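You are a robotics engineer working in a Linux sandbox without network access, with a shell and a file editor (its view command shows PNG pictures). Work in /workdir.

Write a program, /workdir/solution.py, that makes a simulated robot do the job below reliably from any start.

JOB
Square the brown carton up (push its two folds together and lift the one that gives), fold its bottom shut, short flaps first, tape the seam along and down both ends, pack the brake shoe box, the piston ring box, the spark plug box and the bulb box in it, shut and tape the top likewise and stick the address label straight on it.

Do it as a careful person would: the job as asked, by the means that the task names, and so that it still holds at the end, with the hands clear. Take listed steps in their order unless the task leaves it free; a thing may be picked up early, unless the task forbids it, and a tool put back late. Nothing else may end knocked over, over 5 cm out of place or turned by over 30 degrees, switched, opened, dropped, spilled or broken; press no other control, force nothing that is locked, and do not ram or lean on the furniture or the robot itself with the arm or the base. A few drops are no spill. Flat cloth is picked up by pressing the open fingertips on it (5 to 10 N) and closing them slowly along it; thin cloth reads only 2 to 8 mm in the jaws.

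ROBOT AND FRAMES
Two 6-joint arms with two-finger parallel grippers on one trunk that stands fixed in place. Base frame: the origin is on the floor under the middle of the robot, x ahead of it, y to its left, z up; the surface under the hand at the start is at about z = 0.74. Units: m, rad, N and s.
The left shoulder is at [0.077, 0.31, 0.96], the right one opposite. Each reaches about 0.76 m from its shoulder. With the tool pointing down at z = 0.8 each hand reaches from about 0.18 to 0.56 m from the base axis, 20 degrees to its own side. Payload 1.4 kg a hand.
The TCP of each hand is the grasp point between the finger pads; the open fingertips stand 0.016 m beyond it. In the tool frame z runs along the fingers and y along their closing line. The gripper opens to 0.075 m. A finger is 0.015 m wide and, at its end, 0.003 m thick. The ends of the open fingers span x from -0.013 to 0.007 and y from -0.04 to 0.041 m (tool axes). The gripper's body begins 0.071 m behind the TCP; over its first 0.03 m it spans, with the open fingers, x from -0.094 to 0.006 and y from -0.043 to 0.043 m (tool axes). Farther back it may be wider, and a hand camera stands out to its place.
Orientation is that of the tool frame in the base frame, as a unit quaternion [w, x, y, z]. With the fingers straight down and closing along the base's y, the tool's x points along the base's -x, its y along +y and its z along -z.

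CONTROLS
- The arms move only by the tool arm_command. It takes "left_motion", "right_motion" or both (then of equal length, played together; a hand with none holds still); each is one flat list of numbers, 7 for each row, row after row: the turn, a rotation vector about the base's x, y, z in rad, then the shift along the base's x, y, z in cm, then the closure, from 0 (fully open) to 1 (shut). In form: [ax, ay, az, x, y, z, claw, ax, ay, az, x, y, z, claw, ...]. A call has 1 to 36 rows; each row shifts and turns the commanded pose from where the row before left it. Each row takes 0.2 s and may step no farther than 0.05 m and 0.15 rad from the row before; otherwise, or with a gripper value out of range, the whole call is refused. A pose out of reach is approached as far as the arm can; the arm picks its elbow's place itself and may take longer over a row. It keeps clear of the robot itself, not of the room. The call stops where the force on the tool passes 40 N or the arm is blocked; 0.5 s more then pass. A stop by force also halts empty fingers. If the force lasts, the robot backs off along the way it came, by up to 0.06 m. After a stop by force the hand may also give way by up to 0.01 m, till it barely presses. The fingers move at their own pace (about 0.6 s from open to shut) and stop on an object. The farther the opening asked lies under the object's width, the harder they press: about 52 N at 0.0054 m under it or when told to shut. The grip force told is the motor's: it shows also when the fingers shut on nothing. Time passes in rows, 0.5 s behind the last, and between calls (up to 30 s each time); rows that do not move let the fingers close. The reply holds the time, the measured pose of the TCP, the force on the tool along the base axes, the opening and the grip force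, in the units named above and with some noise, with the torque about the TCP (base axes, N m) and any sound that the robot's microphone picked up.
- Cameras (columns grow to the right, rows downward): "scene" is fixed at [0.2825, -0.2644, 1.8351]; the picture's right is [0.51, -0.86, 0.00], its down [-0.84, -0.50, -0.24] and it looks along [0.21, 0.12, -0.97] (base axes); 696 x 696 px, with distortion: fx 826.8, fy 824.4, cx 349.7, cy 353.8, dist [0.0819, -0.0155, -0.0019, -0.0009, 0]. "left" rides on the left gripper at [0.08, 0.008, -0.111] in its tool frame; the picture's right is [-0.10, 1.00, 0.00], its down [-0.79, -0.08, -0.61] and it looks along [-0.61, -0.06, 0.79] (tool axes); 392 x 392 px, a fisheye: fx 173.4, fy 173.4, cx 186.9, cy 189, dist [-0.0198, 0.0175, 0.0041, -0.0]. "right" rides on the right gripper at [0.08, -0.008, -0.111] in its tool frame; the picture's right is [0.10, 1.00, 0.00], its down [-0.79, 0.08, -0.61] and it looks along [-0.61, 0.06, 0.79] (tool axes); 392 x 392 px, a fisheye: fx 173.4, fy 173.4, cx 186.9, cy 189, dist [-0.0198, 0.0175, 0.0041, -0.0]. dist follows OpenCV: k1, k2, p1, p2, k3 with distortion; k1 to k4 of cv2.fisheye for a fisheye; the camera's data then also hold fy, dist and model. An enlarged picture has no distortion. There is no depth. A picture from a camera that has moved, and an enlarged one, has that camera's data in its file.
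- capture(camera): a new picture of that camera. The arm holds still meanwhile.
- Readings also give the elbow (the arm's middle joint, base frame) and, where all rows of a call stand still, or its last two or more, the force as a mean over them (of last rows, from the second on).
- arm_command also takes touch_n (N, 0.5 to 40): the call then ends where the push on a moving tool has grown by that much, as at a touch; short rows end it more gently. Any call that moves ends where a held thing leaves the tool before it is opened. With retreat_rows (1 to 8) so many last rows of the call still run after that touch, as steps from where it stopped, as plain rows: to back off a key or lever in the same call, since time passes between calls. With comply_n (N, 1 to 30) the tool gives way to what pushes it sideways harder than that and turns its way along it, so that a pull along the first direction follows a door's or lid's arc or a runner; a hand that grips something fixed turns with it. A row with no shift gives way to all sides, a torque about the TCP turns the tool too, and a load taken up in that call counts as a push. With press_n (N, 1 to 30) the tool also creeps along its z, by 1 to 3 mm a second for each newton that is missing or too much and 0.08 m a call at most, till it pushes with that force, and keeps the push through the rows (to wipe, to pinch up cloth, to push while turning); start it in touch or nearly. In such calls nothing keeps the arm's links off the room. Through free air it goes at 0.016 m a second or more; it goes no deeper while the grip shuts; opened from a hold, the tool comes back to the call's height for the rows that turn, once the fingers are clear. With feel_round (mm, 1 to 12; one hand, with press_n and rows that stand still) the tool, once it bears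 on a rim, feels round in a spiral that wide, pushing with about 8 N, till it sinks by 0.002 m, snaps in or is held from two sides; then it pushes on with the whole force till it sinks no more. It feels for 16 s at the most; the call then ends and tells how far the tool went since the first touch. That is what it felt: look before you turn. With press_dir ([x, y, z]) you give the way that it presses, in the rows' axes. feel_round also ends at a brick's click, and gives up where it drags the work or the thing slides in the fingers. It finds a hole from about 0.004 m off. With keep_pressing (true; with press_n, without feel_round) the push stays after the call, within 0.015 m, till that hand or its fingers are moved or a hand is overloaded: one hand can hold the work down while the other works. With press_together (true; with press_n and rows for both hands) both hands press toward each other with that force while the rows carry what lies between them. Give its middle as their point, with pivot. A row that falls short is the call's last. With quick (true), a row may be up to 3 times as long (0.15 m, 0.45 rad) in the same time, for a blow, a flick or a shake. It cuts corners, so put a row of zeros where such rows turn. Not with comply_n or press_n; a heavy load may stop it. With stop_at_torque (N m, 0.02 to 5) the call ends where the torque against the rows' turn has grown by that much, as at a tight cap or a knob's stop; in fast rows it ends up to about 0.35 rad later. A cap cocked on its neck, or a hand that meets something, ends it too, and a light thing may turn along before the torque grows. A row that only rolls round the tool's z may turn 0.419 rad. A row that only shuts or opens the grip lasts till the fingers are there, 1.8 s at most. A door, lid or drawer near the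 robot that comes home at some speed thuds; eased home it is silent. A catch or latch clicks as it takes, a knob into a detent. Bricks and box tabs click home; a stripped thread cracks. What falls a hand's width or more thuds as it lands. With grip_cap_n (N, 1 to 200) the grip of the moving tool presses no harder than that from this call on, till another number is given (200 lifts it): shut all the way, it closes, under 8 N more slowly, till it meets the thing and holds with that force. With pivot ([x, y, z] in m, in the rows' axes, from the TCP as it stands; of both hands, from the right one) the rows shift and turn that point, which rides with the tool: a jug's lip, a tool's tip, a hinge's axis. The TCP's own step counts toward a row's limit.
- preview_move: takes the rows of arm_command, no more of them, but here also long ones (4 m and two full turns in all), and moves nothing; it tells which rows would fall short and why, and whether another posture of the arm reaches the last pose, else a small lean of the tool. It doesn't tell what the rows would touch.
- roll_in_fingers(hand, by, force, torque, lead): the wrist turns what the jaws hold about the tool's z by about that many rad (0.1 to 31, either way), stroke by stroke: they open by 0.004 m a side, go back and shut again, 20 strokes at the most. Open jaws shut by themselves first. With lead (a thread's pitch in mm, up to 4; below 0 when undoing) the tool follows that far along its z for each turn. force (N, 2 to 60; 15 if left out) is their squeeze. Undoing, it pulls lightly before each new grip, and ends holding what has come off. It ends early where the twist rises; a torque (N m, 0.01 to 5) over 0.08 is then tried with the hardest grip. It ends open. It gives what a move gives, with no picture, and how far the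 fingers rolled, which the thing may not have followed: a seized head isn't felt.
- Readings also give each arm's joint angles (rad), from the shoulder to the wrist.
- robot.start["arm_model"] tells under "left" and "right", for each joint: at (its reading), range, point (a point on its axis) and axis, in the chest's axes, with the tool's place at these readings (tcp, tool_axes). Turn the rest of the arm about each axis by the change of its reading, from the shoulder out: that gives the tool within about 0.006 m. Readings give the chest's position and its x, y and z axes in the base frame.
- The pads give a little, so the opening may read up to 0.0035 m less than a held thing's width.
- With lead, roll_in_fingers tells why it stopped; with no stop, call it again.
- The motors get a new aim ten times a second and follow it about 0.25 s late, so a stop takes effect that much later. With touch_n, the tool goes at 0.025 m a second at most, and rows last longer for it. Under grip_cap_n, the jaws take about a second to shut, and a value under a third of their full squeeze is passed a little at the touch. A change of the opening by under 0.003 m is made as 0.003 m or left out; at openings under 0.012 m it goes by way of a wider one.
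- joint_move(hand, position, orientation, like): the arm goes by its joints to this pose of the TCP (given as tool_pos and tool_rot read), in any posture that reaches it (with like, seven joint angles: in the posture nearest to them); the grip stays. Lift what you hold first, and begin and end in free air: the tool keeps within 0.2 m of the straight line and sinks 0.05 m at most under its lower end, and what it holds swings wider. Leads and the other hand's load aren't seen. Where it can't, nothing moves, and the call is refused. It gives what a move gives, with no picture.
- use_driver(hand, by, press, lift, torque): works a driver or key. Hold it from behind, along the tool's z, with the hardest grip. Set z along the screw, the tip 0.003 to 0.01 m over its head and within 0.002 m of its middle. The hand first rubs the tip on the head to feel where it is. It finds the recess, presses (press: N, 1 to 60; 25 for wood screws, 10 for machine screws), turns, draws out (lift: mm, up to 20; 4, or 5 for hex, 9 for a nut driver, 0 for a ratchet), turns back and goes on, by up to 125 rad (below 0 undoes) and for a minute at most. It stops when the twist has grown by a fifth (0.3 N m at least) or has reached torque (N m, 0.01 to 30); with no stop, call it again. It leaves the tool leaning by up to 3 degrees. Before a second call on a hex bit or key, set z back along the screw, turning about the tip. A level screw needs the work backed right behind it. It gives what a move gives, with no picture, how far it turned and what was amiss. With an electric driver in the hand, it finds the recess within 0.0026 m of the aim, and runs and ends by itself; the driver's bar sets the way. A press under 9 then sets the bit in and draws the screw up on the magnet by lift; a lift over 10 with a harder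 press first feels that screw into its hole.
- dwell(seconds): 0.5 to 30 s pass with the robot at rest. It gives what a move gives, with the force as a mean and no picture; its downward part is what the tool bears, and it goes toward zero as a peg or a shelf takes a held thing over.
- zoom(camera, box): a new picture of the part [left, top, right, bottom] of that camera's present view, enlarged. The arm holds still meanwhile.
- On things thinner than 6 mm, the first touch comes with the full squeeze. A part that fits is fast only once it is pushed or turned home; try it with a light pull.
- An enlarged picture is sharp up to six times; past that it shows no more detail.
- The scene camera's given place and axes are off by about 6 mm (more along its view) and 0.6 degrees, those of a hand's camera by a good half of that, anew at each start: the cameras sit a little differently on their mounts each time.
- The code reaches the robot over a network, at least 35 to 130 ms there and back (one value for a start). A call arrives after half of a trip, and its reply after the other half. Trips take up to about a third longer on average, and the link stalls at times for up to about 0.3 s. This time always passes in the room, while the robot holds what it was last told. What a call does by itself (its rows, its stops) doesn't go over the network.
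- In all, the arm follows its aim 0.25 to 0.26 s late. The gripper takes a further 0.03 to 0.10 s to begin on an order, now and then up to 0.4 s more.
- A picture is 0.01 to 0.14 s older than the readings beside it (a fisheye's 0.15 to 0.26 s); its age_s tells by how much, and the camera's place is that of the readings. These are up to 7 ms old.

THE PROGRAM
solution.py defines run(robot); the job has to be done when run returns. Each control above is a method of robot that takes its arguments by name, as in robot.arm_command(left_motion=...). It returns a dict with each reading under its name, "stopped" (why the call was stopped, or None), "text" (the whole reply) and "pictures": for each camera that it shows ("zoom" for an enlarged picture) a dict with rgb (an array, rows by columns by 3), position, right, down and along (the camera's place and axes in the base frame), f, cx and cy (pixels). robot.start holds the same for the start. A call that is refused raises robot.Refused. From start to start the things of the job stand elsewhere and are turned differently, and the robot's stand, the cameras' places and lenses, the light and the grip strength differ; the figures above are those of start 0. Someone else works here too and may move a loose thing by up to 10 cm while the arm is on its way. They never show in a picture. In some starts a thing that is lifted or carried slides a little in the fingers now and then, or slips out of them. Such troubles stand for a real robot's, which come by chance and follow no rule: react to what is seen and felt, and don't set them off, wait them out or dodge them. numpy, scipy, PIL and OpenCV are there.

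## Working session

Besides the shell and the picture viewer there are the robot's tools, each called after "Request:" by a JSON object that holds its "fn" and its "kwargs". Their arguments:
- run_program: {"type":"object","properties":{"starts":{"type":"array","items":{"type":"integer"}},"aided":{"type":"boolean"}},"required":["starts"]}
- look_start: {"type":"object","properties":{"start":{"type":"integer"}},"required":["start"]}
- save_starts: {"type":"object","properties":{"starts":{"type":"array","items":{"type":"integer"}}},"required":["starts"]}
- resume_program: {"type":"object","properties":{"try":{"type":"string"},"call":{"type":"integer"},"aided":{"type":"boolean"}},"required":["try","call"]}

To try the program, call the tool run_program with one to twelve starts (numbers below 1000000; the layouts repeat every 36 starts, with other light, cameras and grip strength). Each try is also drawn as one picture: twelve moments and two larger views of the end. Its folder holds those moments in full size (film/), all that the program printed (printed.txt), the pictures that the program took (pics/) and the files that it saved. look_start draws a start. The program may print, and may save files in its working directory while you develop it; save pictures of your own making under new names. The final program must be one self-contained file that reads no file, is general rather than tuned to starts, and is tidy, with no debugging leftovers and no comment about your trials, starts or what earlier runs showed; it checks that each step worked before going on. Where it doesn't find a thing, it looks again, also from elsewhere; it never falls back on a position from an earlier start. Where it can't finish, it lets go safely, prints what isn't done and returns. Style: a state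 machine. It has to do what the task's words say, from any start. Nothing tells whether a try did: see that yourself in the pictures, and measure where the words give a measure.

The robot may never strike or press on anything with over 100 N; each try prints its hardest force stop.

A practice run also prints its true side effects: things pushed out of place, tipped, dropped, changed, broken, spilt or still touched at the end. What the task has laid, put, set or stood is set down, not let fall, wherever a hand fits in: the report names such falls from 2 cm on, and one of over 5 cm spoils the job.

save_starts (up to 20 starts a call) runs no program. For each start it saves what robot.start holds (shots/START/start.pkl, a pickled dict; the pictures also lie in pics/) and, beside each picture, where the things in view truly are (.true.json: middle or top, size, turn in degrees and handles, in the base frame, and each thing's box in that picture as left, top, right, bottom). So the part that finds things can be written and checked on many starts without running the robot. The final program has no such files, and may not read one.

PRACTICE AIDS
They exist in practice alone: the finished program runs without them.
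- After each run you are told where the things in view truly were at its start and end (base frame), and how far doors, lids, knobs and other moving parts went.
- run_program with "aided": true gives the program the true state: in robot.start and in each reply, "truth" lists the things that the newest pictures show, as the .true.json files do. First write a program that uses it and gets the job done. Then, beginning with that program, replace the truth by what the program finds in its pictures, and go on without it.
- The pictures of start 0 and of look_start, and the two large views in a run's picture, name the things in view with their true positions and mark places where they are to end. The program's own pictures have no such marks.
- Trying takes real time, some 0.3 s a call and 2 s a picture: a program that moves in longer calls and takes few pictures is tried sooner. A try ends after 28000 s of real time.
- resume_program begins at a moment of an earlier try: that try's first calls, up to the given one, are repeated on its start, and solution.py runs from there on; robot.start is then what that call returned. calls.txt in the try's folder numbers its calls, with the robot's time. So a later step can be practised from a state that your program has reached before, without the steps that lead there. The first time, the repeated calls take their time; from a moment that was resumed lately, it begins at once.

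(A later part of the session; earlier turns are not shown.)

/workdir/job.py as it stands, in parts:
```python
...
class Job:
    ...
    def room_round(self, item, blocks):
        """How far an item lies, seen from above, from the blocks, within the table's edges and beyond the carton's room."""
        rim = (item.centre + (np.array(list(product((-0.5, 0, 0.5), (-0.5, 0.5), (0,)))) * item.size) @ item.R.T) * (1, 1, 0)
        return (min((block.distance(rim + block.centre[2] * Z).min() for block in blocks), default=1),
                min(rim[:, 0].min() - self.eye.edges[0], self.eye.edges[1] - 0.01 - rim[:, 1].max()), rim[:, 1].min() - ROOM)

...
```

View /workdir/tmp/a.png

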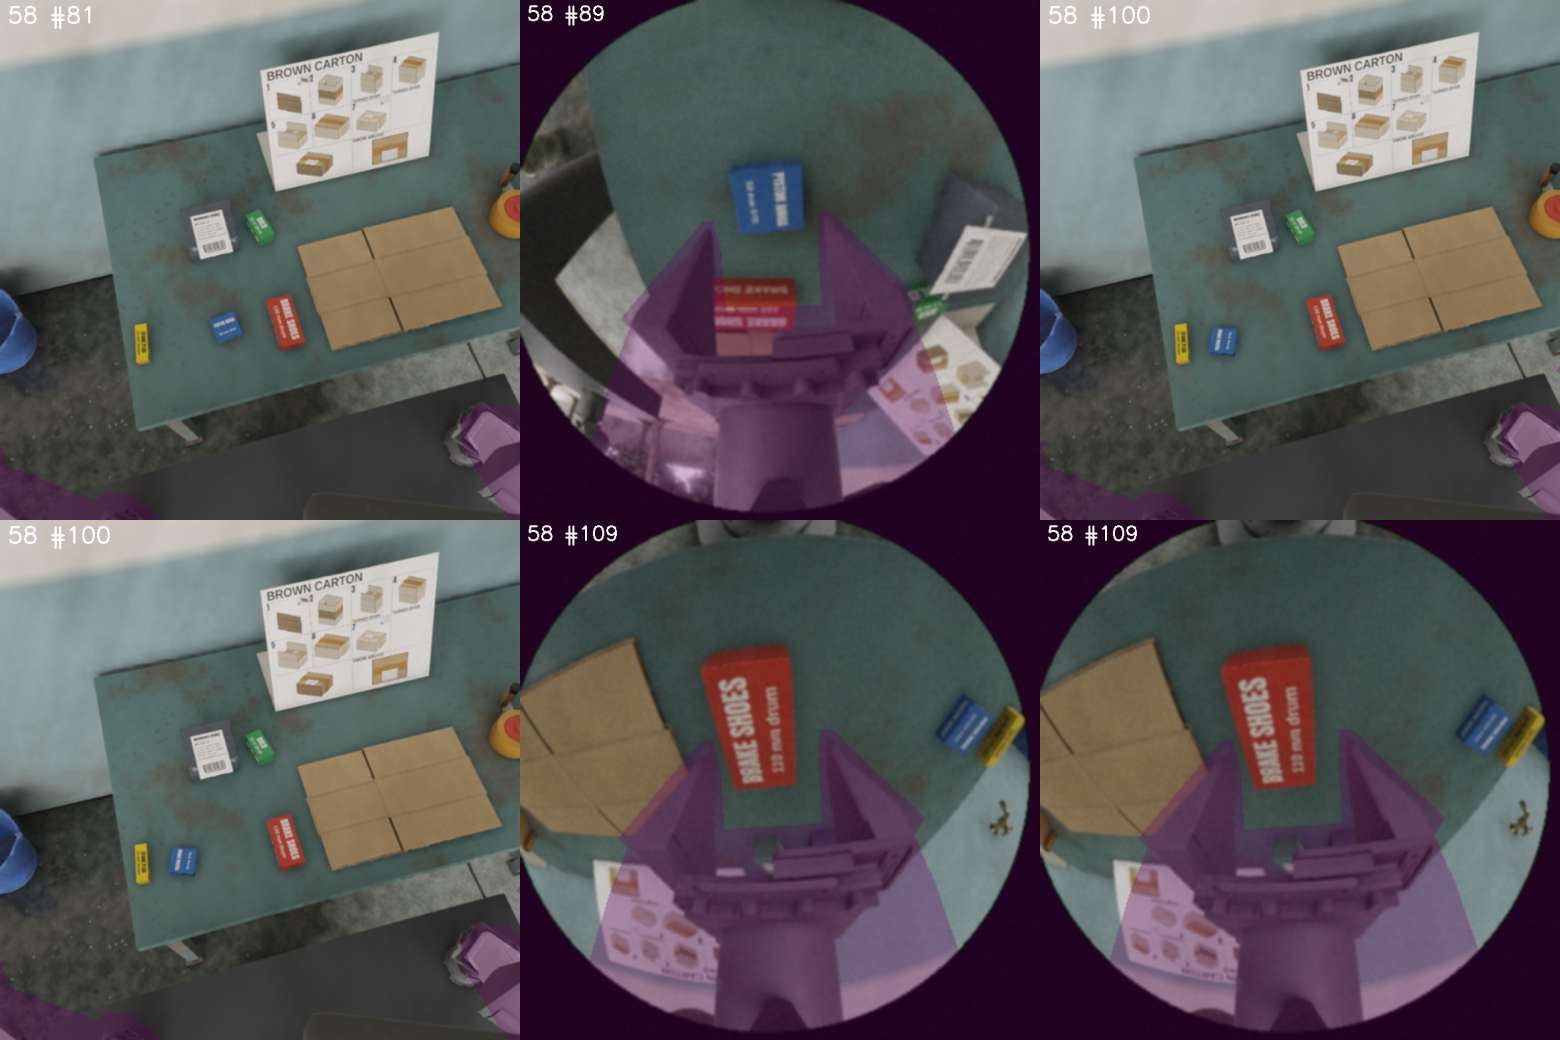

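```bash
cd /workdir && sed -i 's/np.array(list(product((-0.5, 0, 0.5), (-0.5, 0.5), (0,)))) \* item.size/np.array(list(product(np.linspace(-0.5, 0.5, 5), (-0.5, 0, 0.5), (0,)))) * item.size/' job.py && grep -n "rim = (item" job.py; awk '/== pack/{p=1} p' runs/116_start56/out.txt | cut -c1-170 | awk '/== short_flaps/{p=1} p'
```

```text
244:        rim = (item.centre + (np.array(list(product(np.linspace(-0.5, 0.5, 5), (-0.5, 0, 0.5), (0,)))) * item.size) @ item.R.T) * (1, 1, 0)
== short_flaps #774 t1567 r58
 #777 B[385 -86] y21 6/32/3/-3 q0.4 0.7 e[ 13 -34] 1 C [372 -52 792] y200 p180 lt=3 rt=26
 #780 B[377 -51] y19 28/16/0/-2 q0.7 0.8 e[5 1] -1 C [371 -52 792] y200 p180 lt=3 rt=26?
 #783 B[377 -52] y19 28/4/0/-2 q0.8 0.7 e[5 1] -0 C [372 -52 792] y200 p180 lt=3 rt=26
 #796 B[371 -36] y20 69/57/0/-2 q0.8 0.9 e[5 1] -1 C [366 -37 792] y200 p180 lt=65 rt=67?
== long_flaps #796 t1632 r60
 #804 B[385 -70] y20 69/58/0/-2 q0.7 0.9 e[5 1] -0 C [381 -71 792] y201 p180 lt=65 rt=67?
 #807 B[386 -70] y21 24/-21/-2/-2 q0.5 0.9 e[6 1] -0 C [380 -71 792] y201 p180 lt=65 rt=67
== tape #828 t1712 r63
 #829 B[394 -69] y17 90/90/90/90 q0.8 0.9 e[5 2] -0 C [389 -70 792] y197 p180 bt=38 ft=90 lt=90 rt=90
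 #833 gun 0 [ 407 -480] e[ 5 -1] 0
  #851 heard: snap
  rips 2 early -0.001 roller [-164    7   -1] lean -61 side -2 2
  #862 heard: snap
  rips 1 early -0.001 roller [-165   10   -3] lean -61 side -2 2
  #873 heard: snap
  rips 1 early -0.001 roller [-165    1    3] lean -60 side -1 1
  rips 0 early -0.006 roller [-23 -12  33] lean -41 side 2 1
  rips 0 early -0.005 roller [-25 -15  42] lean -40 side -1 1
  rips 0 early -0.006 roller [-26  12  44] lean -40 side -1 1
  rips 0 early -0.005 roller [-26 -28  45] lean -39 side -1 1
  rips 0 early -0.010 roller [-24  31  34] lean -40 side -3 -0
  rips 0 early -0.004 roller [-25 -32  38] lean -40 side -4 -0
  rips 0 early -0.009 roller [-23  47  36] lean -40 side -4 -0
tape: the tape does not take
 #947 B[396 -70] y17 90/90/90/90 q0.8 0.9 e[5 1] -0 C [391 -71 792] y197 p180 bt=17? ft=52 lt=88 rt=86?
== tape #947 t1894 r70
== long_flaps #947 t1894 r70
 #948 B[396 -69] y17 90/92/48/20 q0.8 0.9 e[5 2] -0 C [391 -71 792] y197 p180 bt=17? ft=52 lt=88 rt=86?
 #950 B[395 -70] y17 90/92/48/20 q0.8 0.9 e[5 2] -0 C [391 -71 792] y197 p180 bt=17 ft=52 lt=88 rt=86
== tape #968 t1934 r72
 #969 B[402 -67] y13 90/90/90/90 q0.8 1.0 e[5 2] -0 C [398 -69 792] y194 p180 bt=90 ft=87 lt=90 rt=90
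 #973 gun 0 [ 415 -482] e[ 5 -1] 1
  #977 stopped in row 4 (right hand): the held thing left the tool; [-2.  2.  4.] [-0.  1.  0.]
tape: a move was cut short: stopped in row 4 (right hand): the held thing left the tool; the commanded pose is now the measured one
 #986 B[406 -72] y12 90/90/90/90 q0.7 0.9 e[5 2] -0 C [401 -74 792] y193 p180 bt=53? ft=53 lt=88 rt=88?
== tape #986 t1967 r73
== long_flaps #986 t1967 r73
 #987 B[406 -73] y13 92/92/50/56 q0.8 0.9 e[5 1] -0 C [401 -74 792] y193 p180 bt=53? ft=53 lt=88 rt=88?
 #989 B[406 -73] y13 92/92/50/56 q0.8 0.9 e[5 1] -0 C [401 -74 792] y193 p180 bt=53 ft=53 lt=88 rt=88
long_flaps: the left hand does not hold both long flaps down
 #1015 B[409 -85] y11 90/90/90/90 q0.7 0.9 e[5 2] -0 C [405 -87 792] y191 p180 bt=53? ft=53 lt=88 rt=88?
== long_flaps #1015 t2022 r74
 #1016 B[409 -85] y11 84/93/50/56 q0.8 0.9 e[5 1] -0 C [405 -87 792] y191 p180 bt=53? ft=53 lt=88 rt=88?
 #1018 B[409 -85] y11 84/93/50/56 q0.8 0.9 e[5 1] -0 C [404 -86 792] y192 p180 bt=53 ft=53 lt=88 rt=88
long_flaps: the left hand does not hold both long flaps down
 #1044 B[416 -97] y9 90/90/90/90 q0.7 0.9 e[5 2] -0 C [411 -98 792] y189 p180 bt=53? ft=53 lt=88 rt=88?
== long_flaps #1044 t2076 r76
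 #1045 B[416 -98] y9 84/94/50/56 q0.8 0.9 e[5 1] -0 C [411 -98 792] y189 p180 bt=53? ft=53 lt=88 rt=88?
 #1053 B[409 -76] y18 87/94/48/56 q0.8 0.9 e[5 1] -1 C [403 -77 792] y199 p180 bt=52? ft=52 lt=88 rt=88?
 #1055 B[409 -76] y18 87/94/48/56 q0.8 0.9 e[5 1] -0 C [404 -77 792] y199 p180 bt=52 ft=52 lt=88 rt=88
long_flaps: the left hand does not hold both long flaps down
 #1081 B[437 -84] y17 90/90/90/90 q0.7 0.9 e[5 2] 0 C [432 -86 792] y197 p180 bt=52? ft=53? lt=88 rt=88?
== long_flaps #1081 t2149 r79
 #1082 B[437 -85] y17 86/88/48/56 q0.7 0.9 e[5 1] 0 C [432 -86 792] y197 p180 bt=52? ft=53? lt=88 rt=88?
 #1090 B[428 -95] y22 88/88/48/56 q0.7 0.9 e[5 1] -0 C [423 -96 792] y203 p180 bt=53? ft=53 lt=88 rt=88?
 #1098 B[433 -96] y23 86/88/48/56 q0.7 0.9 e[5 0] -0 C [428 -96 792] y203 p180 bt=53? ft=53 lt=88 rt=88?
 #1106 B[434 -97] y25 86/86/48/56 q0.7 0.9 e[5 0] -0 C [428 -97 792] y205 p180 bt=53? ft=53 lt=88 rt=88?
long_flaps: the flap is not in the hand
 #1118 B[ 460 -120] y17 86/87/48/56 q0.7 0.9 e[6 1] -0 C [ 454 -121  792] y198 p180 bt=53? ft=53 lt=88 rt=88?
== long_flaps #1118 t2252 r81
 #1126 B[434 -96] y25 86/86/48/56 q0.7 0.9 e[5 0] -0 C [429 -96 792] y205 p180 bt=53? ft=53 lt=88 rt=88?
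long_flaps: the flap is not in the hand
 #1138 B[ 461 -122] y18 86/87/48/56 q0.7 0.9 e[6 0] -0 C [ 455 -122  792] y198 p180 bt=53? ft=53 lt=88 rt=88?
== long_flaps #1138 t2305 r83
```

```bash
cd /workdir && cat lg.py; python3 lg.py 116 56 808 830 lr | cut -c1-200; echo; python3 lg.py 116 56 968 978 lr | cut -c1-200; echo; python3 lg.py 116 56 989 1012 lr | cut -c1-200
```

```text
"""lg.py RUN START first last [hands] [thing]"""
import sys; sys.path.insert(0,'/workdir/tmp')
from off import *
run,st,a,b=sys.argv[1],int(sys.argv[2]),int(sys.argv[3]),int(sys.argv[4]); hs=sys.argv[5] if len(sys.argv)>5 else 'lr'; done=set()
for l in logs(run,st):
    if not a<=l['n']<=b or l['n'] in done: continue
    done.add(l['n']); out=[]
    for i,name in enumerate(('left','right')):
        if name[0] not in hs: continue
        h=Hand(name); h.offsets,h.base,h.stance=l['flaws'][i]; h.q=l['q'][i]; aim=l['h'][i][4]
        out.append('%s%s e%s p%s%s'%(name[0],mm(h.point(aim.at)),mm(h.point(aim.at)-aim.point),np.round(aim.push).astype(int) if norm(aim.push) else '',' F%s w%.0f'%(np.round(l['F'][i]).astype(int),1000*l['w'][i]) if 'F' in l else ''))
    class B: T=l['T']; seen=l['seen']; job=type('J',(),{'strokes':l['job']['strokes']})
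    if len(sys.argv)>6: t=[t for n,t in B.T.items() if sys.argv[6] in n][0]; x='%s %.0f t%s'%(mm(t['centre']),t['yaw'],t.get('tilt'))
    else: x=cs(B) if 'left wall' in B.T else ''
    print(('#%d '%l['n']+' '.join(out)+' '+x).replace('  ',' ').replace('  ',' ').replace('[ ','['))
#808 l[268 0 890] e[-1 6 -5] p F[-2 3 0] w40 r[417 -44 913] e[3 2 1] p F[-4 -2 0] w0 C [380 -71 792] y201 p180 lt=65 rt=67
#809 l[269 -3 893] e[0 4 -2] p F[-3 4 1] w3 r[417 -44 913] e[3 3 1] p F[-4 -2 0] w0 C [381 -71 792] y201 p180 lt=65 rt=67
#810 l[269 -3 893] e[0 4 -2] p F[-2 6 0] w3 r[414 -45 843] e[0 2 1] p[0 0 -2] F[-1 -1 4] w0 C [381 -71 792] y201 p180 lt=93 rt=85
#811 l[308 12 871] e[0 4 -4] p[0 0 -3] F[-3 4 4] w3 r[415 -44 841] e[1 3 -1] p[0 0 -2] F[1 -1 3] w0 C [382 -73 792] y201 p180 ft=54 lt=94 rt=87
#812 l[308 12 870] e[0 4 -5] p[0 0 -3] F[-3 2 3] w3 r[418 -43 921] e[4 4 -1] p F[0 0 -2] w0 C [382 -73 792] y201 p180 ft=55 lt=88 rt=87
#813 l[314 14 856] e[-1 3 -6] p[0 0 -3] F[-3 2 3] w3 r[415 -44 921] e[1 3 -1] p F[1 -1 -2] w0 C [382 -74 792] y201 p180 ft=71 lt=89 rt=88
#814 l[314 13 856] e[-1 3 -6] p[0 0 -3] F[-2 2 3] w3 r[367 -107 910] e[-1 2 0] p F[3 2 1] w50 C [381 -74 792] y201 p180 ft=72 lt=89 rt=88
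#815 l[314 13 855] e[-1 3 -7] p[0 0 -3] F[-2 2 1] w3 r[357 -115 860] e[-11 -6 -10] p[2 1 -6] F[-3 -1 9] w50 C [382 -74 792] y201 p180 ft=72 lt=89 rt=88
#816 l[316 13 862] e[1 3 -4] p F[0 -2 -3] w16 r[357 -114 859] e[-10 -6 -10] p[2 1 -6] F[-3 -2 9] w50 C [382 -74 792] y201 p180 ft=73 lt=89 rt=88
#817 l[328 79 875] e[7 0 -1] p F[-2 -2 -2] w16 r[362 -110 861] e[-6 -1 -8] p[2 1 -6] F[-2 -1 8] w50 C [389 -71 792] y197 p180 ft=69 lt=88 rt=88
#818 l[327 80 874] e[5 1 -2] p F[-2 -2 -3] w16 r[360 -115 840] e[-12 -7 -11] p[0 0 -18] F[-2 -2 21] w49 C [389 -71 792] y197 p180 ft=90 lt=90 rt=90
#819 l[470 53 908] e[-6 6 -11] p F[0 0 1] w75 r[360 -114 840] e[-12 -7 -11] p[0 0 -18] F[-2 -2 22] w49 C [389 -71 792] y197 p180 ft=90 lt=90 rt=90
#820 l[426 35 911] e[-1 6 -9] p[-4 -2 -1] F[10 1 -1] w64 r[364 -111 844] e[-8 -4 -7] p[4 2 -18] F[-6 -2 22] w49 C [389 -71 792] y197 p180 bt=21 ft=90 lt=90 rt=90
#821 l[411 30 907] e[-5 6 -10] p[-5 -2 -2] F[9 1 0] w54 r[365 -111 847] e[-5 -2 -5] p[5 2 -18] F[-2 0 16] w49 C [389 -71 792] y197 p180 bt=33 ft=90 lt=90 rt=90
#822 l[398 25 900] e[-7 5 -11] p[-5 -2 -4] F[8 1 2] w46 r[365 -111 847] e[-2 0 -4] p[5 2 -18] F[-2 0 15] w49 C [389 -71 792] y197 p180 bt=45 ft=90 lt=90 rt=90
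#823 l[389 20 888] e[-5 4 -10] p[-5 -2 -6] F[1 4 3] w46 r[365 -111 847] e[0 2 -4] p[5 2 -18] F[0 2 13] w49 C [389 -71 792] y197 p180 bt=57 ft=90 lt=90 rt=90
#824 l[363 18 855] e[-27 3 -24] p[-4 -2 -8] F[-2 2 1] w45 r[364 -112 847] e[3 4 -4] p[4 2 -18] F[2 3 12] w49 C [389 -71 792] y197 p180 bt=63 ft=90 lt=90 rt=90
#825 l[357 24 846] e[-31 10 -18] p[-3 -1 -10] F[-6 3 8] w45 r[362 -112 847] e[4 5 -5] p[3 1 -18] F[5 4 9] w49 C [389 -71 792] y197 p180 bt=38 ft=90 lt=90 rt=90
#826 l[331 16 842] e[-29 19 -8] p[0 0 -16] F[-7 6 23] w51 r[359 -114 840] e[-1 0 0] p[0 0 -18] F[-1 -2 23] w50 C [389 -71 792] y197 p180 bt=38 ft=90 lt=90 rt=90
#827 l[331 16 842] e[-29 19 -8] p[0 0 -16] F[-7 6 23] w51 r[362 -108 893] e[2 6 2] p F[-1 0 -2] w50 C [389 -71 792] y197 p180 bt=38 ft=90 lt=90 rt=90
#828 l[332 16 842] e[-29 19 -8] p[0 0 -16] F[-7 7 23] w51 r[221 -502 1003] e[1 -2 3] p F[0 1 -2] w50 C [389 -70 792] y197 p180 bt=38 ft=90 lt=90 rt=90
#829 l[332 16 842] e[-29 19 -8] p[0 0 -16] F[-7 7 23] w51 r[221 -502 1003] e[1 -2 3] p F[0 1 -2] w50 C [389 -70 792] y197 p180 bt=38 ft=90 lt=90 rt=90
#830 l[332 16 843] e[-28 19 -8] p[0 0 -16] F[-7 6 24] w51 r[368 -529 825] e[-2 1 -2] p F[-3 2 1] w60 C [389 -70 792] y197 p180 bt=38 ft=90 lt=90? rt=90

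#968 l[360 12 845] e[-14 13 -5] p[0 0 -16] F[-4 5 20] w52 r[222 -502 1009] e[2 -2 9] p F[0 0 -2] w50 C [398 -69 792] y194 p180 bt=90 ft=87 lt=90 rt=90
#969 l[360 12 845] e[-14 13 -5] p[0 0 -16] F[-4 5 20] w52 r[222 -502 1009] e[2 -2 9] p F[0 0 -2] w50 C [398 -69 792] y194 p180 bt=90 ft=87 lt=90 rt=90
#970 l[360 12 845] e[-14 13 -5] p[0 0 -16] F[-3 4 20] w52 r[374 -529 824] e[-3 1 -3] p F[-4 4 0] w60 C [398 -69 792] y194 p180 bt=90 ft=87 lt=90? rt=90
#971 l[360 12 845] e[-14 13 -5] p[0 0 -16] F[-4 4 20] w52 r[377 -531 825] e[-1 0 -2] p F[-2 2 1] w60 C [398 -69 792] y194 p180 bt=90 ft=87 lt=90? rt=90
#972 l[360 12 845] e[-14 13 -5] p[0 0 -16] F[-4 4 20] w52 r[377 -531 825] e[-1 0 -2] p F[-2 4 1] w60 C [398 -69 792] y194 p180 bt=90 ft=87 lt=90? rt=90
#973 l[360 12 845] e[-14 13 -5] p[0 0 -16] F[-4 4 20] w52 r[377 -531 825] e[-1 0 -2] p F[-2 4 1] w60 C [398 -69 792] y194 p180 bt=90 ft=87 lt=90? rt=90
#974 l[360 12 845] e[-14 13 -5] p[0 0 -16] F[-2 4 20] w52 r[385 -533 769] e[-1 0 2] p F[0 -1 1] w60 C [398 -70 792] y194 p180 bt=90 ft=87 lt=90? rt=90
#975 l[360 12 845] e[-14 13 -5] p[0 0 -16] F[-2 4 20] w52 r[386 -533 769] e[0 -1 2] p F[-1 -1 2] w60 C [398 -70 792] y194 p180 bt=90 ft=87 lt=90? rt=90
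#976 l[360 12 845] e[-14 13 -5] p[0 0 -16] F[-4 4 19] w52 r[385 -532 770] e[0 0 3] p F[-2 -2 7] w22 C [398 -70 792] y194 p180 bt=90 ft=87 lt=90? rt=90
#977 l[361 10 849] e[-13 11 -2] p[0 0 -16] F[-2 2 4] w52 r[401 -530 827] e[0 0 0] p F[0 1 0] w0 C [398 -70 792] y194 p180 bt=89 ft=85 lt=90? rt=89
#978 l[395 -23 897] e[34 -34 49] p F[0 0 -2] w64 r[401 -530 827] e[0 0 0] p F[0 0 0] w0 C [402 -74 792] y193 p180 bt=53 ft=53 lt=88 rt=88

#989 l[350 73 895] e[4 2 -2] p F[-2 1 1] w40 r[220 -497 1002] e[0 3 2] p F[0 -1 2] w12 C [401 -74 792] y193 p180 bt=53 ft=53 lt=88 rt=88
#990 l[336 16 879] e[-1 2 0] p F[1 3 3] w40 r[220 -497 1001] e[0 3 1] p F[2 -2 2] w12 C [403 -84 792] y192 p180 bt=54 ft=53 lt=88 rt=88
#991 l[338 15 877] e[1 0 -2] p F[1 3 2] w3 r[220 -497 1001] e[0 3 1] p F[1 -1 1] w12 C [402 -84 793] y192 p180 bt=53 ft=49 lt=88 rt=88
#992 l[352 17 859] e[5 1 -3] p[0 0 -3] F[-2 1 1] w3 r[220 -497 1001] e[0 3 1] p F[1 -2 2] w12 C [404 -87 792] y192 p180 bt=53 ft=70 lt=89 rt=88
#993 l[352 17 859] e[5 1 -3] p[0 0 -3] F[-1 1 2] w3 r[376 -108 906] e[-8 1 -4] p F[-1 0 1] w50 C [404 -87 792] y192 p180 bt=53 ft=70 lt=89 rt=88
#994 l[353 18 858] e[5 1 -4] p[0 0 -3] F[0 0 1] w3 r[371 -113 860] e[-12 -5 -9] p[2 0 -6] F[-3 -2 10] w50 C [404 -87 792] y192 p180 bt=53 ft=71 lt=89 rt=88
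#995 l[352 17 861] e[4 0 -5] p F[3 0 -5] w16 r[372 -113 858] e[-12 -5 -11] p[2 0 -6] F[-2 0 7] w50 C [404 -86 792] y192 p180 bt=53 ft=74 lt=89 rt=88
#996 l[373 84 869] e[9 0 -7] p F[-6 -1 1] w16 r[372 -113 858] e[-11 -5 -11] p[2 0 -6] F[-1 -1 6] w50 C [404 -86 792] y192 p180 bt=53 ft=74 lt=89 rt=88
#997 l[365 87 874] e[1 3 -2] p F[-5 -1 2] w16 r[370 -117 841] e[-19 -10 -11] p[0 0 -18] F[-3 -2 24] w50 C [405 -87 792] y192 p180 bt=53 ft=90 lt=90 rt=90
#998 l[502 28 915] e[-8 -2 -4] p F[0 0 1] w74 r[370 -117 841] e[-19 -9 -10] p[0 0 -18] F[-3 -1 24] w50 C [405 -87 792] y192 p180 bt=53 ft=90 lt=90 rt=90
#999 l[460 19 918] e[-1 -1 -3] p F[4 -2 0] w63 r[370 -116 842] e[-18 -8 -10] p[0 0 -18] F[-3 -1 23] w50 C [405 -87 792] y192 p180 bt=53 ft=90 lt=90 rt=90
#1000 l[445 18 911] e[-4 2 -6] p F[4 -2 0] w52 r[371 -115 845] e[-16 -7 -6] p[0 0 -18] F[0 0 19] w50 C [405 -87 792] y192 p180 bt=53 ft=90 lt=90 rt=90
#1001 l[439 15 914] e[2 1 3] p F[3 -1 0] w45 r[371 -115 845] e[-15 -6 -6] p[0 0 -18] F[0 1 18] w50 C [405 -87 792] y192 p180 bt=53 ft=90 lt=90 rt=90
#1002 l[434 10 904] e[7 -2 7] p F[-4 2 -1] w45 r[371 -116 845] e[-14 -5 -6] p[0 0 -18] F[0 2 19] w50 C [405 -87 792] y192 p180 bt=53 ft=90 lt=90 rt=90
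#1003 l[384 20 846] e[-39 9 -33] p[-5 -1 -8] F[-1 1 3] w45 r[373 -114 846] e[-11 -3 -5] p[5 1 -18] F[-4 1 17] w50 C [404 -86 792] y192 p180 bt=54 ft=90 lt=90 rt=90
#1004 l[383 23 844] e[-38 13 -20] p[-3 -1 -10] F[-7 4 8] w44 r[373 -115 846] e[-9 -2 -5] p[3 1 -18] F[-3 2 16] w50 C [404 -86 792] y192 p180 bt=53 ft=90 lt=90 rt=90
#1005 l[356 16 844] e[-35 19 -6] p[0 0 -16] F[-8 7 24] w52 r[369 -117 844] e[0 0 3] p[0 0 -18] F[2 2 17] w50 C [404 -86 792] y192 p180 bt=53 ft=90 lt=90 rt=90
#1006 l[356 16 844] e[-35 19 -6] p[0 0 -16] F[-7 6 23] w52 r[370 -115 893] e[0 3 3] p F[1 -1 -2] w50 C [404 -86 792] y192 p180 bt=53 ft=90 lt=90 rt=90
#1007 l[350 14 850] e[-6 -2 6] p F[4 -2 3] w64 r[370 -115 894] e[0 2 3] p F[0 1 -3] w50 C [404 -86 792] y192 p180 bt=53 ft=89 lt=89 rt=89
#1008 l[354 12 903] e[-2 -4 -1] p F[0 -1 -2] w64 r[370 -115 894] e[0 2 3] p F[1 0 -2] w50 C [404 -86 792] y192 p180 bt=53 ft=53 lt=88 rt=88
#1010 l[352 13 903] e[-4 -3 -2] p F[0 -1 1] w64 r[370 -114 894] e[0 1 1] p F[-1 0 -2] w62 C [404 -86 792] y192 p180 bt=53 ft=53 lt=88 rt=88
#1011 l[352 13 903] e[-4 -3 -2] p F[0 0 0] w64 r[372 -113 955] e[2 2 2] p F[0 0 -3] w62 C [404 -86 792] y192 p180 bt=53 ft=53 lt=88 rt=88
```

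```bash
cd /workdir && cat tmp/t37.py; python3 tmp/t37.py 116:39,40,41,43,44,46,48,49,52,55,56 | cut -c1-190
```

```text
import sys; sys.path.insert(0,'/workdir/tmp')
from off import *
def show(run,st):
    done=set(); line=[]; last=0
    for l in logs(run,st):
        aim=l['h'][0][4]; box=l['job']['carton']
        if l['job']['state']!='long_flaps' or l['n'] in done or abs(aim.at[1])<0.01 or not isinstance(box,Box): continue
        done.add(l['n']); h=Hand('left'); h.offsets,h.base,h.stance=l['flaws'][0]; h.q=l['q'][0]
        class B: T=l['T']; seen=l['seen']; job=type('J',(),{'strokes':l['job']['strokes']})
        t=true_carton(B,box)
        if l['n']>last+1:
            if line: print(*line)
            off=(box.c-t.c)*(1,1,0); line=['%s/%d #%d x%.0f %s'%(run,st,l['n'],1000*box.c[0],'up' if box.rim<UPSIDE_DOWN else 'dn')]
        last=l['n']; p=h.point(aim.at)-off-t.crease('far'); al,no=t.axes('far',t.angle['far'])
        line.append('%2.0f:%2.0f,%-2.0f'%(t.angle['far'],1000*p@al,1000*(p@no-CARD)))
    print(*line)
for a in sys.argv[1:]:
    run,sts=a.split(':')
    for st in sts.split(','): show(run,int(st))
116/39 #222 x383 dn  1:69,31 18:61,8  24:61,7  30:60,6  35:59,5  77:55,1  90:51,-1
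116/39 #651 x376 up -1:67,28 18:65,3  26:67,1  34:68,-0 47:66,-0 78:67,-1 88:64,-3
116/40 #228 x379 dn -1:77,33 19:64,5  26:65,4  33:65,4  44:63,4  84:67,3  90:69,2 
116/40 #519 x356 up -0:61,26 22:70,7  32:70,5  45:71,5  61:69,5  82:76,4  90:75,1 
116/41 #237 x378 dn  1:71,31 20:62,10 27:63,8  36:62,7  50:60,7  85:66,3  90:67,1 
116/41 #582 x391 up -1:63,31 16:63,1  26:68,-1 34:69,-2 44:67,-0 82:72,1  90:71,-0
116/43 #189 x441 dn -1:66,34 16:59,7  23:59,6  29:58,4  29:56,3  74:50,2  90:47,-1
116/43 #524 x451 up -1:63,12 18:66,-11 28:71,-12 40:81,-11 48:82,-10 83:92,-2 90:93,-2
116/44 #206 x380 dn  1:69,31 18:60,7  25:62,6  32:62,5  44:59,5  78:79,-14 41:54,-61
116/44 #347 x415 dn 36:42,63 32:67,25 32:71,14 62:67,4  67:67,4  83:69,2  90:67,0 
116/44 #632 x371 up -1:58,23 22:68,7  33:68,5  45:70,4  59:67,3  50:68,-48 38:53,-68
116/44 #804 x399 up 28:43,55 34:69,28 32:76,11 32:75,-8 32:74,-15 32:58,-25 32:47,-38
116/44 #952 x401 up 26:45,52 26:73,13 29:75,7  56:76,4  66:72,3  81:71,1  90:70,-1
116/46 #219 x376 dn  1:69,32 18:62,9  25:62,8  32:61,7  45:57,6  80:60,2  90:59,-0
116/46 #526 x384 up -1:67,27 19:66,5  30:68,3  41:70,2  55:68,2  80:75,0  90:72,-1
116/48 #215 x401 dn -1:70,36 19:59,10 24:61,9  31:57,8  35:55,7  80:57,3  90:57,1 
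116/48 #577 x419 up  1:67,31 17:64,0  26:69,-1 34:70,-2 44:68,-1 82:72,1  90:69,-0
116/49 #246 x378 dn  1:68,29 19:65,6  26:65,5  32:65,4  42:62,4  84:71,1  90:73,-1
116/49 #571 x373 up  1:65,30 19:67,5  30:68,3  39:68,2  51:65,2  79:71,0  90:72,-2
116/52 #223 x374 dn  1:64,33 18:59,7  25:59,6  32:61,4  41:60,4  81:64,2  90:66,-0
116/52 #600 x359 up  1:71,37 20:71,8  32:70,6  44:70,5  57:67,4  81:72,2  90:71,-1
116/55 #219 x406 dn  0:75,34 17:62,8  25:61,7  31:61,5  39:59,5  86:67,4  90:68,2 
116/55 #550 x408 up -1:66,31 18:68,7  28:69,5  41:69,5  55:65,5  86:76,3  90:75,1 
116/56 #229 x382 dn  0:75,34 18:61,7  26:63,6  33:63,5  48:62,5  83:67,2  90:68,-0
116/56 #819 x385 up -1:64,28 21:67,7  33:69,5  45:70,4  57:69,3  63:76,-30 39:53,-68
116/56 #959 x396 up 22:51,48 23:74,9  50:72,4  54:74,4  62:70,3  81:73,1  90:73,-2
116/56 #998 x406 up 53:19,70 53:55,46 53:63,32 53:69,31 53:69,20 54:73,-54 53:71,-57
116/56 #1027 x409 up 53:19,73 53:54,45 53:64,33 53:72,32 53:71,19 53:75,-61 53:73,-60
116/56 #1064 x409 up 54: 8,71 53:54,46 53:62,33 53:70,32 53:70,20 53:71,-65 53:70,-66
```

```bash
cd /workdir && awk '/== long_flaps/{c++} c>=1' runs/116_start44/out.txt | cut -c1-130 | grep -v "heard: snap" | head -120
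```

```text
== long_flaps #191 t431 r15
 #194 B[ 380 -130] y15 80/75/0/2 q0.6 0.9 e[ 5 -5] -0 C [ 374 -126  876] y15 p0 lb=75 rb=72
== tape #215 t491 r17
 #216 B[ 395 -121] y17 90/90/90/90 q0.5 0.8 e[ 4 -3] -0 C [ 391 -118  876] y17 p0 bb=41 bt=10 fb=90 ft=-4 lb=90 rb=90
 #220 gun 0 [ 450 -567] e[ 3 -3] 1
 #238 gun 0 [ 400 -485] e[ 3 -6] 0
  rips 0 early 0.001 roller [-172    8   -5] lean -60 side -1 2
  rips 0 early -0.000 roller [-168  -10   -2] lean -61 side -0 1
  rips 0 early -0.000 roller [-166   19   -2] lean -60 side -1 1
  rips 0 early 0.001 roller [-161  -23   -2] lean -61 side -1 1
  rips 0 early -0.000 roller [-169   34   -3] lean -59 side -1 2
  rips 0 early 0.001 roller [-165  -38   -1] lean -61 side -1 1
  rips 0 early -0.001 roller [-167   34    0] lean -60 side -1 4
tape: the tape does not take
 #335 B[ 416 -125] y15 90/90/90/90 q0.6 0.9 e[ 5 -6] -0 C [ 411 -118  876] y15 p0 bb=30? bt=10? fb=53 lb=87? rb=88
== tape #335 t682 r24
== long_flaps #335 t682 r24
 #336 B[ 415 -122] y14 87/87/52/32 q0.7 1.0 e[ 5 -4] -0 C [ 411 -118  876] y15 p0 bb=30? bt=10? fb=53 lb=87? rb=88
 #338 B[ 415 -121] y14 87/87/52/32 q0.7 0.9 e[ 4 -3] -0 C [ 411 -119  876] y15 p0 bb=30 bt=3 fb=53 lb=87 rb=88
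== tape #356 t725 r25
 #357 B[ 421 -129] y13 90/90/90/90 q0.7 0.9 e[ 5 -3] -1 C [ 416 -126  876] y14 p0 bb=90 bt=4 fb=87 lb=90 rb=90
 #361 gun 0 [ 403 -484] e[ 4 -4] 0
  rips 3 early 0.000 roller [-172    5   -5] lean -60 side -0 2
  rips 7 early -0.002 roller [34  3 48] lean -41 side -2 2
 #402 B[ 426 -132] y13 90/90/90/90 q0.7 1.0 e[ 5 -5] -0 C [ 421 -127  876] y13 p0 bb=90? bt=2? fb=90 lb=90? rb=90
== turn #402 t811 r29
 #405 B[ 426 -132] y13 90/90/90/90 q0.7 0.9 e[ 5 -6] -0 C [ 421 -127  876] y13 p0 bt=2?
 #412 B[ 405 -115] y-59 90/90/90/90 q0.8 1.0 e[ 5 -4] -1 C [ 401 -111  876] y-58 p0 
 #415 B[ 405 -114] y-59 90/90/90/90 q0.9 1.0 e[ 4 -3] -1 C [ 400 -111  876] y-58 p0 
 #422 B[ 403 -115] y-143 90/90/90/90 q0.8 1.0 e[ 5 -4] -0 C [ 398 -111  876] y217 p0 
 #425 B[ 402 -115] y-143 90/90/90/90 q0.8 0.9 e[ 4 -3] -0 C [ 398 -112  876] y217 p0 
 #432 B[ 413 -113] y-171 90/90/90/90 q0.6 1.0 e[ 5 -4] -0 C [ 408 -109  876] y189 p0 
== tape #432 t900 r33
 #434 B[ 415 -111] y8 90/90/90/90 q0.9 1.0 e[ 7 -3] -1 C [ 408 -108  876] y189 p0 
 #436 B[ 415 -111] y8 90/90/90/90 q0.9 1.0 e[ 6 -3] -1 C [ 409 -108  876] y189 p0 
 #444 gun 0 [ 407 -483] e[ 5 -4] 1
  rips 4 early -0.000 roller [-171    4   -4] lean -61 side 0 3
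  rips 7 early -0.006 roller [30 12 45] lean -40 side -2 3
 #487 B[ 414 -114] y9 90/90/90/90 q0.8 1.0 e[ 5 -5] -0 C [ 409 -109  876] y189 p0 
== tip #487 t1003 r37
 #490 B[ 414 -114] y9 90/90/90/90 q0.7 1.0 e[ 5 -5] 0 C [ 409 -109  876] y189 p0 
 #498 T[ 483 -104] y10 90 q0.8 1.0 e[ 6 -3] -0 C [477 -98 829] y191 p90 
== right_up #498 t1035 r38
 #502 T[ 483 -104] y10 90 q0.8 1.0 e[ 5 -3] -0 C [477 -98 829] y190 p90 
 #510 B[381 -75] y20 3/0/3/0 q0.6 0.9 e[ 3 -2] 0 C [378 -72 792] y200 p180 
== pack #510 t1068 r40
 #511 B[380 -75] y19 3/0/3/0 q0.6 0.9 e[ 2 -3] -0 C [378 -72 792] y200 p180 
 #521 B[382 -75] y19 0/0/2/2 q0.7 1.0 e[ 4 -3] -0 C [378 -73 792] y200 p180 
== pack #527 t1102 r41
 #529 B[368 -65] y19 -2/0/2/2 q0.7 0.8 e[ 4 -3] -0 C [364 -62 792] y199 p180 
 #544 B[368 -64] y19 2/0/2/2 q0.7 0.8 e[ 4 -2] -0 C [363 -62 792] y199 p180 
== pack #550 t1144 r43
 #552 B[374 -55] y20 0/2/2/-2 q0.8 0.8 e[ 5 -3] -1 C [369 -52 792] y201 p180 
 #567 B[373 -56] y20 0/2/2/-2 q0.7 0.8 e[ 5 -4] -0 C [369 -52 792] y201 p180 
== pack #573 t1188 r44
 #575 B[371 -51] y20 0/2/2/-2 q0.7 0.8 e[ 4 -4] 0 C [367 -48 792] y200 p180 
 #595 B[371 -51] y20 0/2/2/-2 q0.8 0.8 e[ 5 -4] -0 C [366 -47 792] y200 p180 
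== pack #601 t1236 r46
== short_flaps #601 t1236 r46
 #604 B[370 -46] y21 0/0/2/-2 q0.8 0.7 e[ 4 -2] -0 C [366 -44 792] y202 p180 
 #617 B[371 -47] y21 72/64/2/-2 q0.8 0.8 e[ 5 -4] -0 C [366 -44 792] y202 p180 lt=62 rt=66?
== long_flaps #617 t1278 r47
 #620 B[371 -48] y21 72/64/2/-2 q0.9 0.8 e[ 5 -4] -0 C [366 -44 792] y202 p180 lt=62 rt=66
== tape #641 t1340 r49
 #642 B[378 -44] y19 90/90/90/90 q0.7 0.8 e[ 5 -2] -0 C [373 -42 792] y199 p180 bt=37 ft=90 lt=90 rt=90
 #646 gun 0 [ 402 -482] e[ 4 -3] 1
  rips 1 early -0.000 roller [-167    4   -3] lean -61 side 0 2
  rips 1 early -0.001 roller [-167   11   -1] lean -61 side 0 2
  rips 1 early -0.001 roller [-166   -1    1] lean -61 side 0 2
  rips 0 early -0.006 roller [-28  13  44] lean -40 side -2 1
  rips 0 early -0.006 roller [-22  -5  40] lean -40 side -2 1
  rips 0 early -0.008 roller [-24  19  43] lean -40 side -2 1
  rips 0 early -0.006 roller [-22 -19  40] lean -40 side -2 1
  rips 0 early -0.010 roller [-21  32  33] lean -41 side -2 0
  rips 0 early -0.006 roller [-20 -32  41] lean -41 side -2 0
  rips 0 early -0.009 roller [-12  45  34] lean -42 side -2 -0
tape: the tape does not take
 #760 B[415 -44] y31 90/90/90/90 q0.7 0.9 e[ 7 -1] -1 C [409 -43 792] y212 p178 bt=21? ft=53? lt=88? rt=88?
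== tape #760 t1530 r58
== long_flaps #760 t1530 r58
 #761 B[416 -45] y31 90/87/51/57 q0.8 0.9 e[ 7 -1] -1 C [409 -43 792] y212 p178 bt=21? ft=53? lt=88? rt=88?
long_flaps: the flap is not in the hand
 #773 B[440 -65] y26 90/87/51/57 q0.8 0.9 e[ 7 -7] -0 C [433 -58 792] y206 p179 bt=21? ft=53? lt=88? rt=88?
== long_flaps #773 t1558 r58
long_flaps: the flap is not in the hand
 #785 B[463 -84] y20 90/87/50/68 q0.8 0.9 e[  9 -11] 0 C [455 -74 792] y200 p178 bt=21? ft=53? lt=88? rt=88?
== long_flaps #785 t1586 r59
 #793 B[399 -80] y18 90/87/45/76 q0.7 0.9 e[ 5 -2] -1 C [395 -78 792] y199 p180 bt=26? ft=47 lt=88 rt=88?
 #795 B[399 -81] y18 90/88/45/80 q0.7 0.9 e[ 4 -3] -0 C [395 -78 792] y199 p180 bt=26 ft=47 lt=88 rt=88
== tape #813 t1651 r62
 #814 B[416 -18] y15 90/90/90/90 q0.8 0.8 e[ 6 -1] -1 C [411 -17 792] y196 p180 bt=31 ft=90 lt=90 rt=90
 #820 gun 0 [ 403 -483] e[ 3 -3] 1
  rips 1 early 0.000 roller [-169    4   -3] lean -60 side -0 3
  rips 0 early -0.001 roller [-166    8   -3] lean -61 side -1 3
  rips 0 early -0.001 roller [-167   -4   -7] lean -60 side -0 3
  rips 0 early -0.007 roller [-27   4  40] lean -39 side -2 3
  rips 0 early -0.007 roller [-21  -5  46] lean -40 side -3 2
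  rips 0 early -0.007 roller [-23  20  40] lean -40 side -2 2
  rips 0 early -0.007 roller [-20 -21  45] lean -41 side -3 2
  rips 0 early -0.010 roller [-19  35  34] lean -41 side -4 1
  rips 0 early -0.007 roller [-19 -24  42] lean -41 side -5 2
  rips 0 early -0.009 roller [-13  50  30] lean -41 side -4 0
tape: the tape does not take
 #932 B[444 -17] y26 90/90/90/90 q0.7 0.9 e[10  1] 2 C [433 -17 792] y204 p177 bt=19? ft=53? lt=88? rt=88?
== tape #932 t1840 r70
== long_flaps #932 t1840 r70
 #933 B[444 -18] y26 93/90/51/22 q0.8 0.9 e[11  0] 2 C [433 -17 792] y204 p177 bt=19? ft=53? lt=88? rt=88?
 #941 B[401 -70] y22 93/90/51/27 q0.8 0.9 e[ 4 -2] -0 C [396 -68 792] y202 p180 bt=24? ft=53 lt=88 rt=88?
 #943 B[401 -70] y22 93/90/51/27 q0.8 0.9 e[ 4 -2] -0 C [396 -68 792] y202 p180 bt=24 ft=53 lt=88 rt=88
== tape #961 t1908 r72
 #962 B[411 -78] y19 90/90/90/90 q0.7 0.9 e[ 5 -3] -0 C [406 -75 792] y199 p180 bt=90 ft=88 lt=90 rt=90
 #966 gun 0 [ 406 -486] e[ 4 -3] 1
  rips 6 early -0.000 roller [-170    9   -4] lean -60 side -0 2
  rips 7 early -0.003 roller [31 11 47] lean -40 side -2 2
 #1007 B[412 -79] y18 90/90/90/90 q0.7 1.0 e[ 5 -3] -0 C [407 -76 792] y198 p180 bt=90? ft=90? lt=90 rt=90?
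== turn #1007 t1993 r76
 #1010 B[412 -78] y18 90/90/90/90 q0.8 0.9 e[ 5 -3] -1 C [407 -75 792] y199 p180 bt=90 ft=90 lt=90 rt=90
 #1017 B[ 376 -116] y-50 90/90/90/90 q0.8 1.0 e[ 3 -6] -0 C [ 374 -110  792] y130 p180 bt=90 ft=90? lt=89 rt=89?
 #1020 B[ 376 -115] y-50 90/90/90/90 q0.8 1.0 e[ 2 -6] -0 C [ 374 -110  792] y130 p180 bt=90 ft=90 lt=89 rt=89
 #1027 B[ 388 -108] y-85 90/90/90/90 q0.8 1.0 e[ 5 -5] 1 C [ 383 -104  792] y94 p180 bt=90 ft=90? lt=89 rt=89?
```

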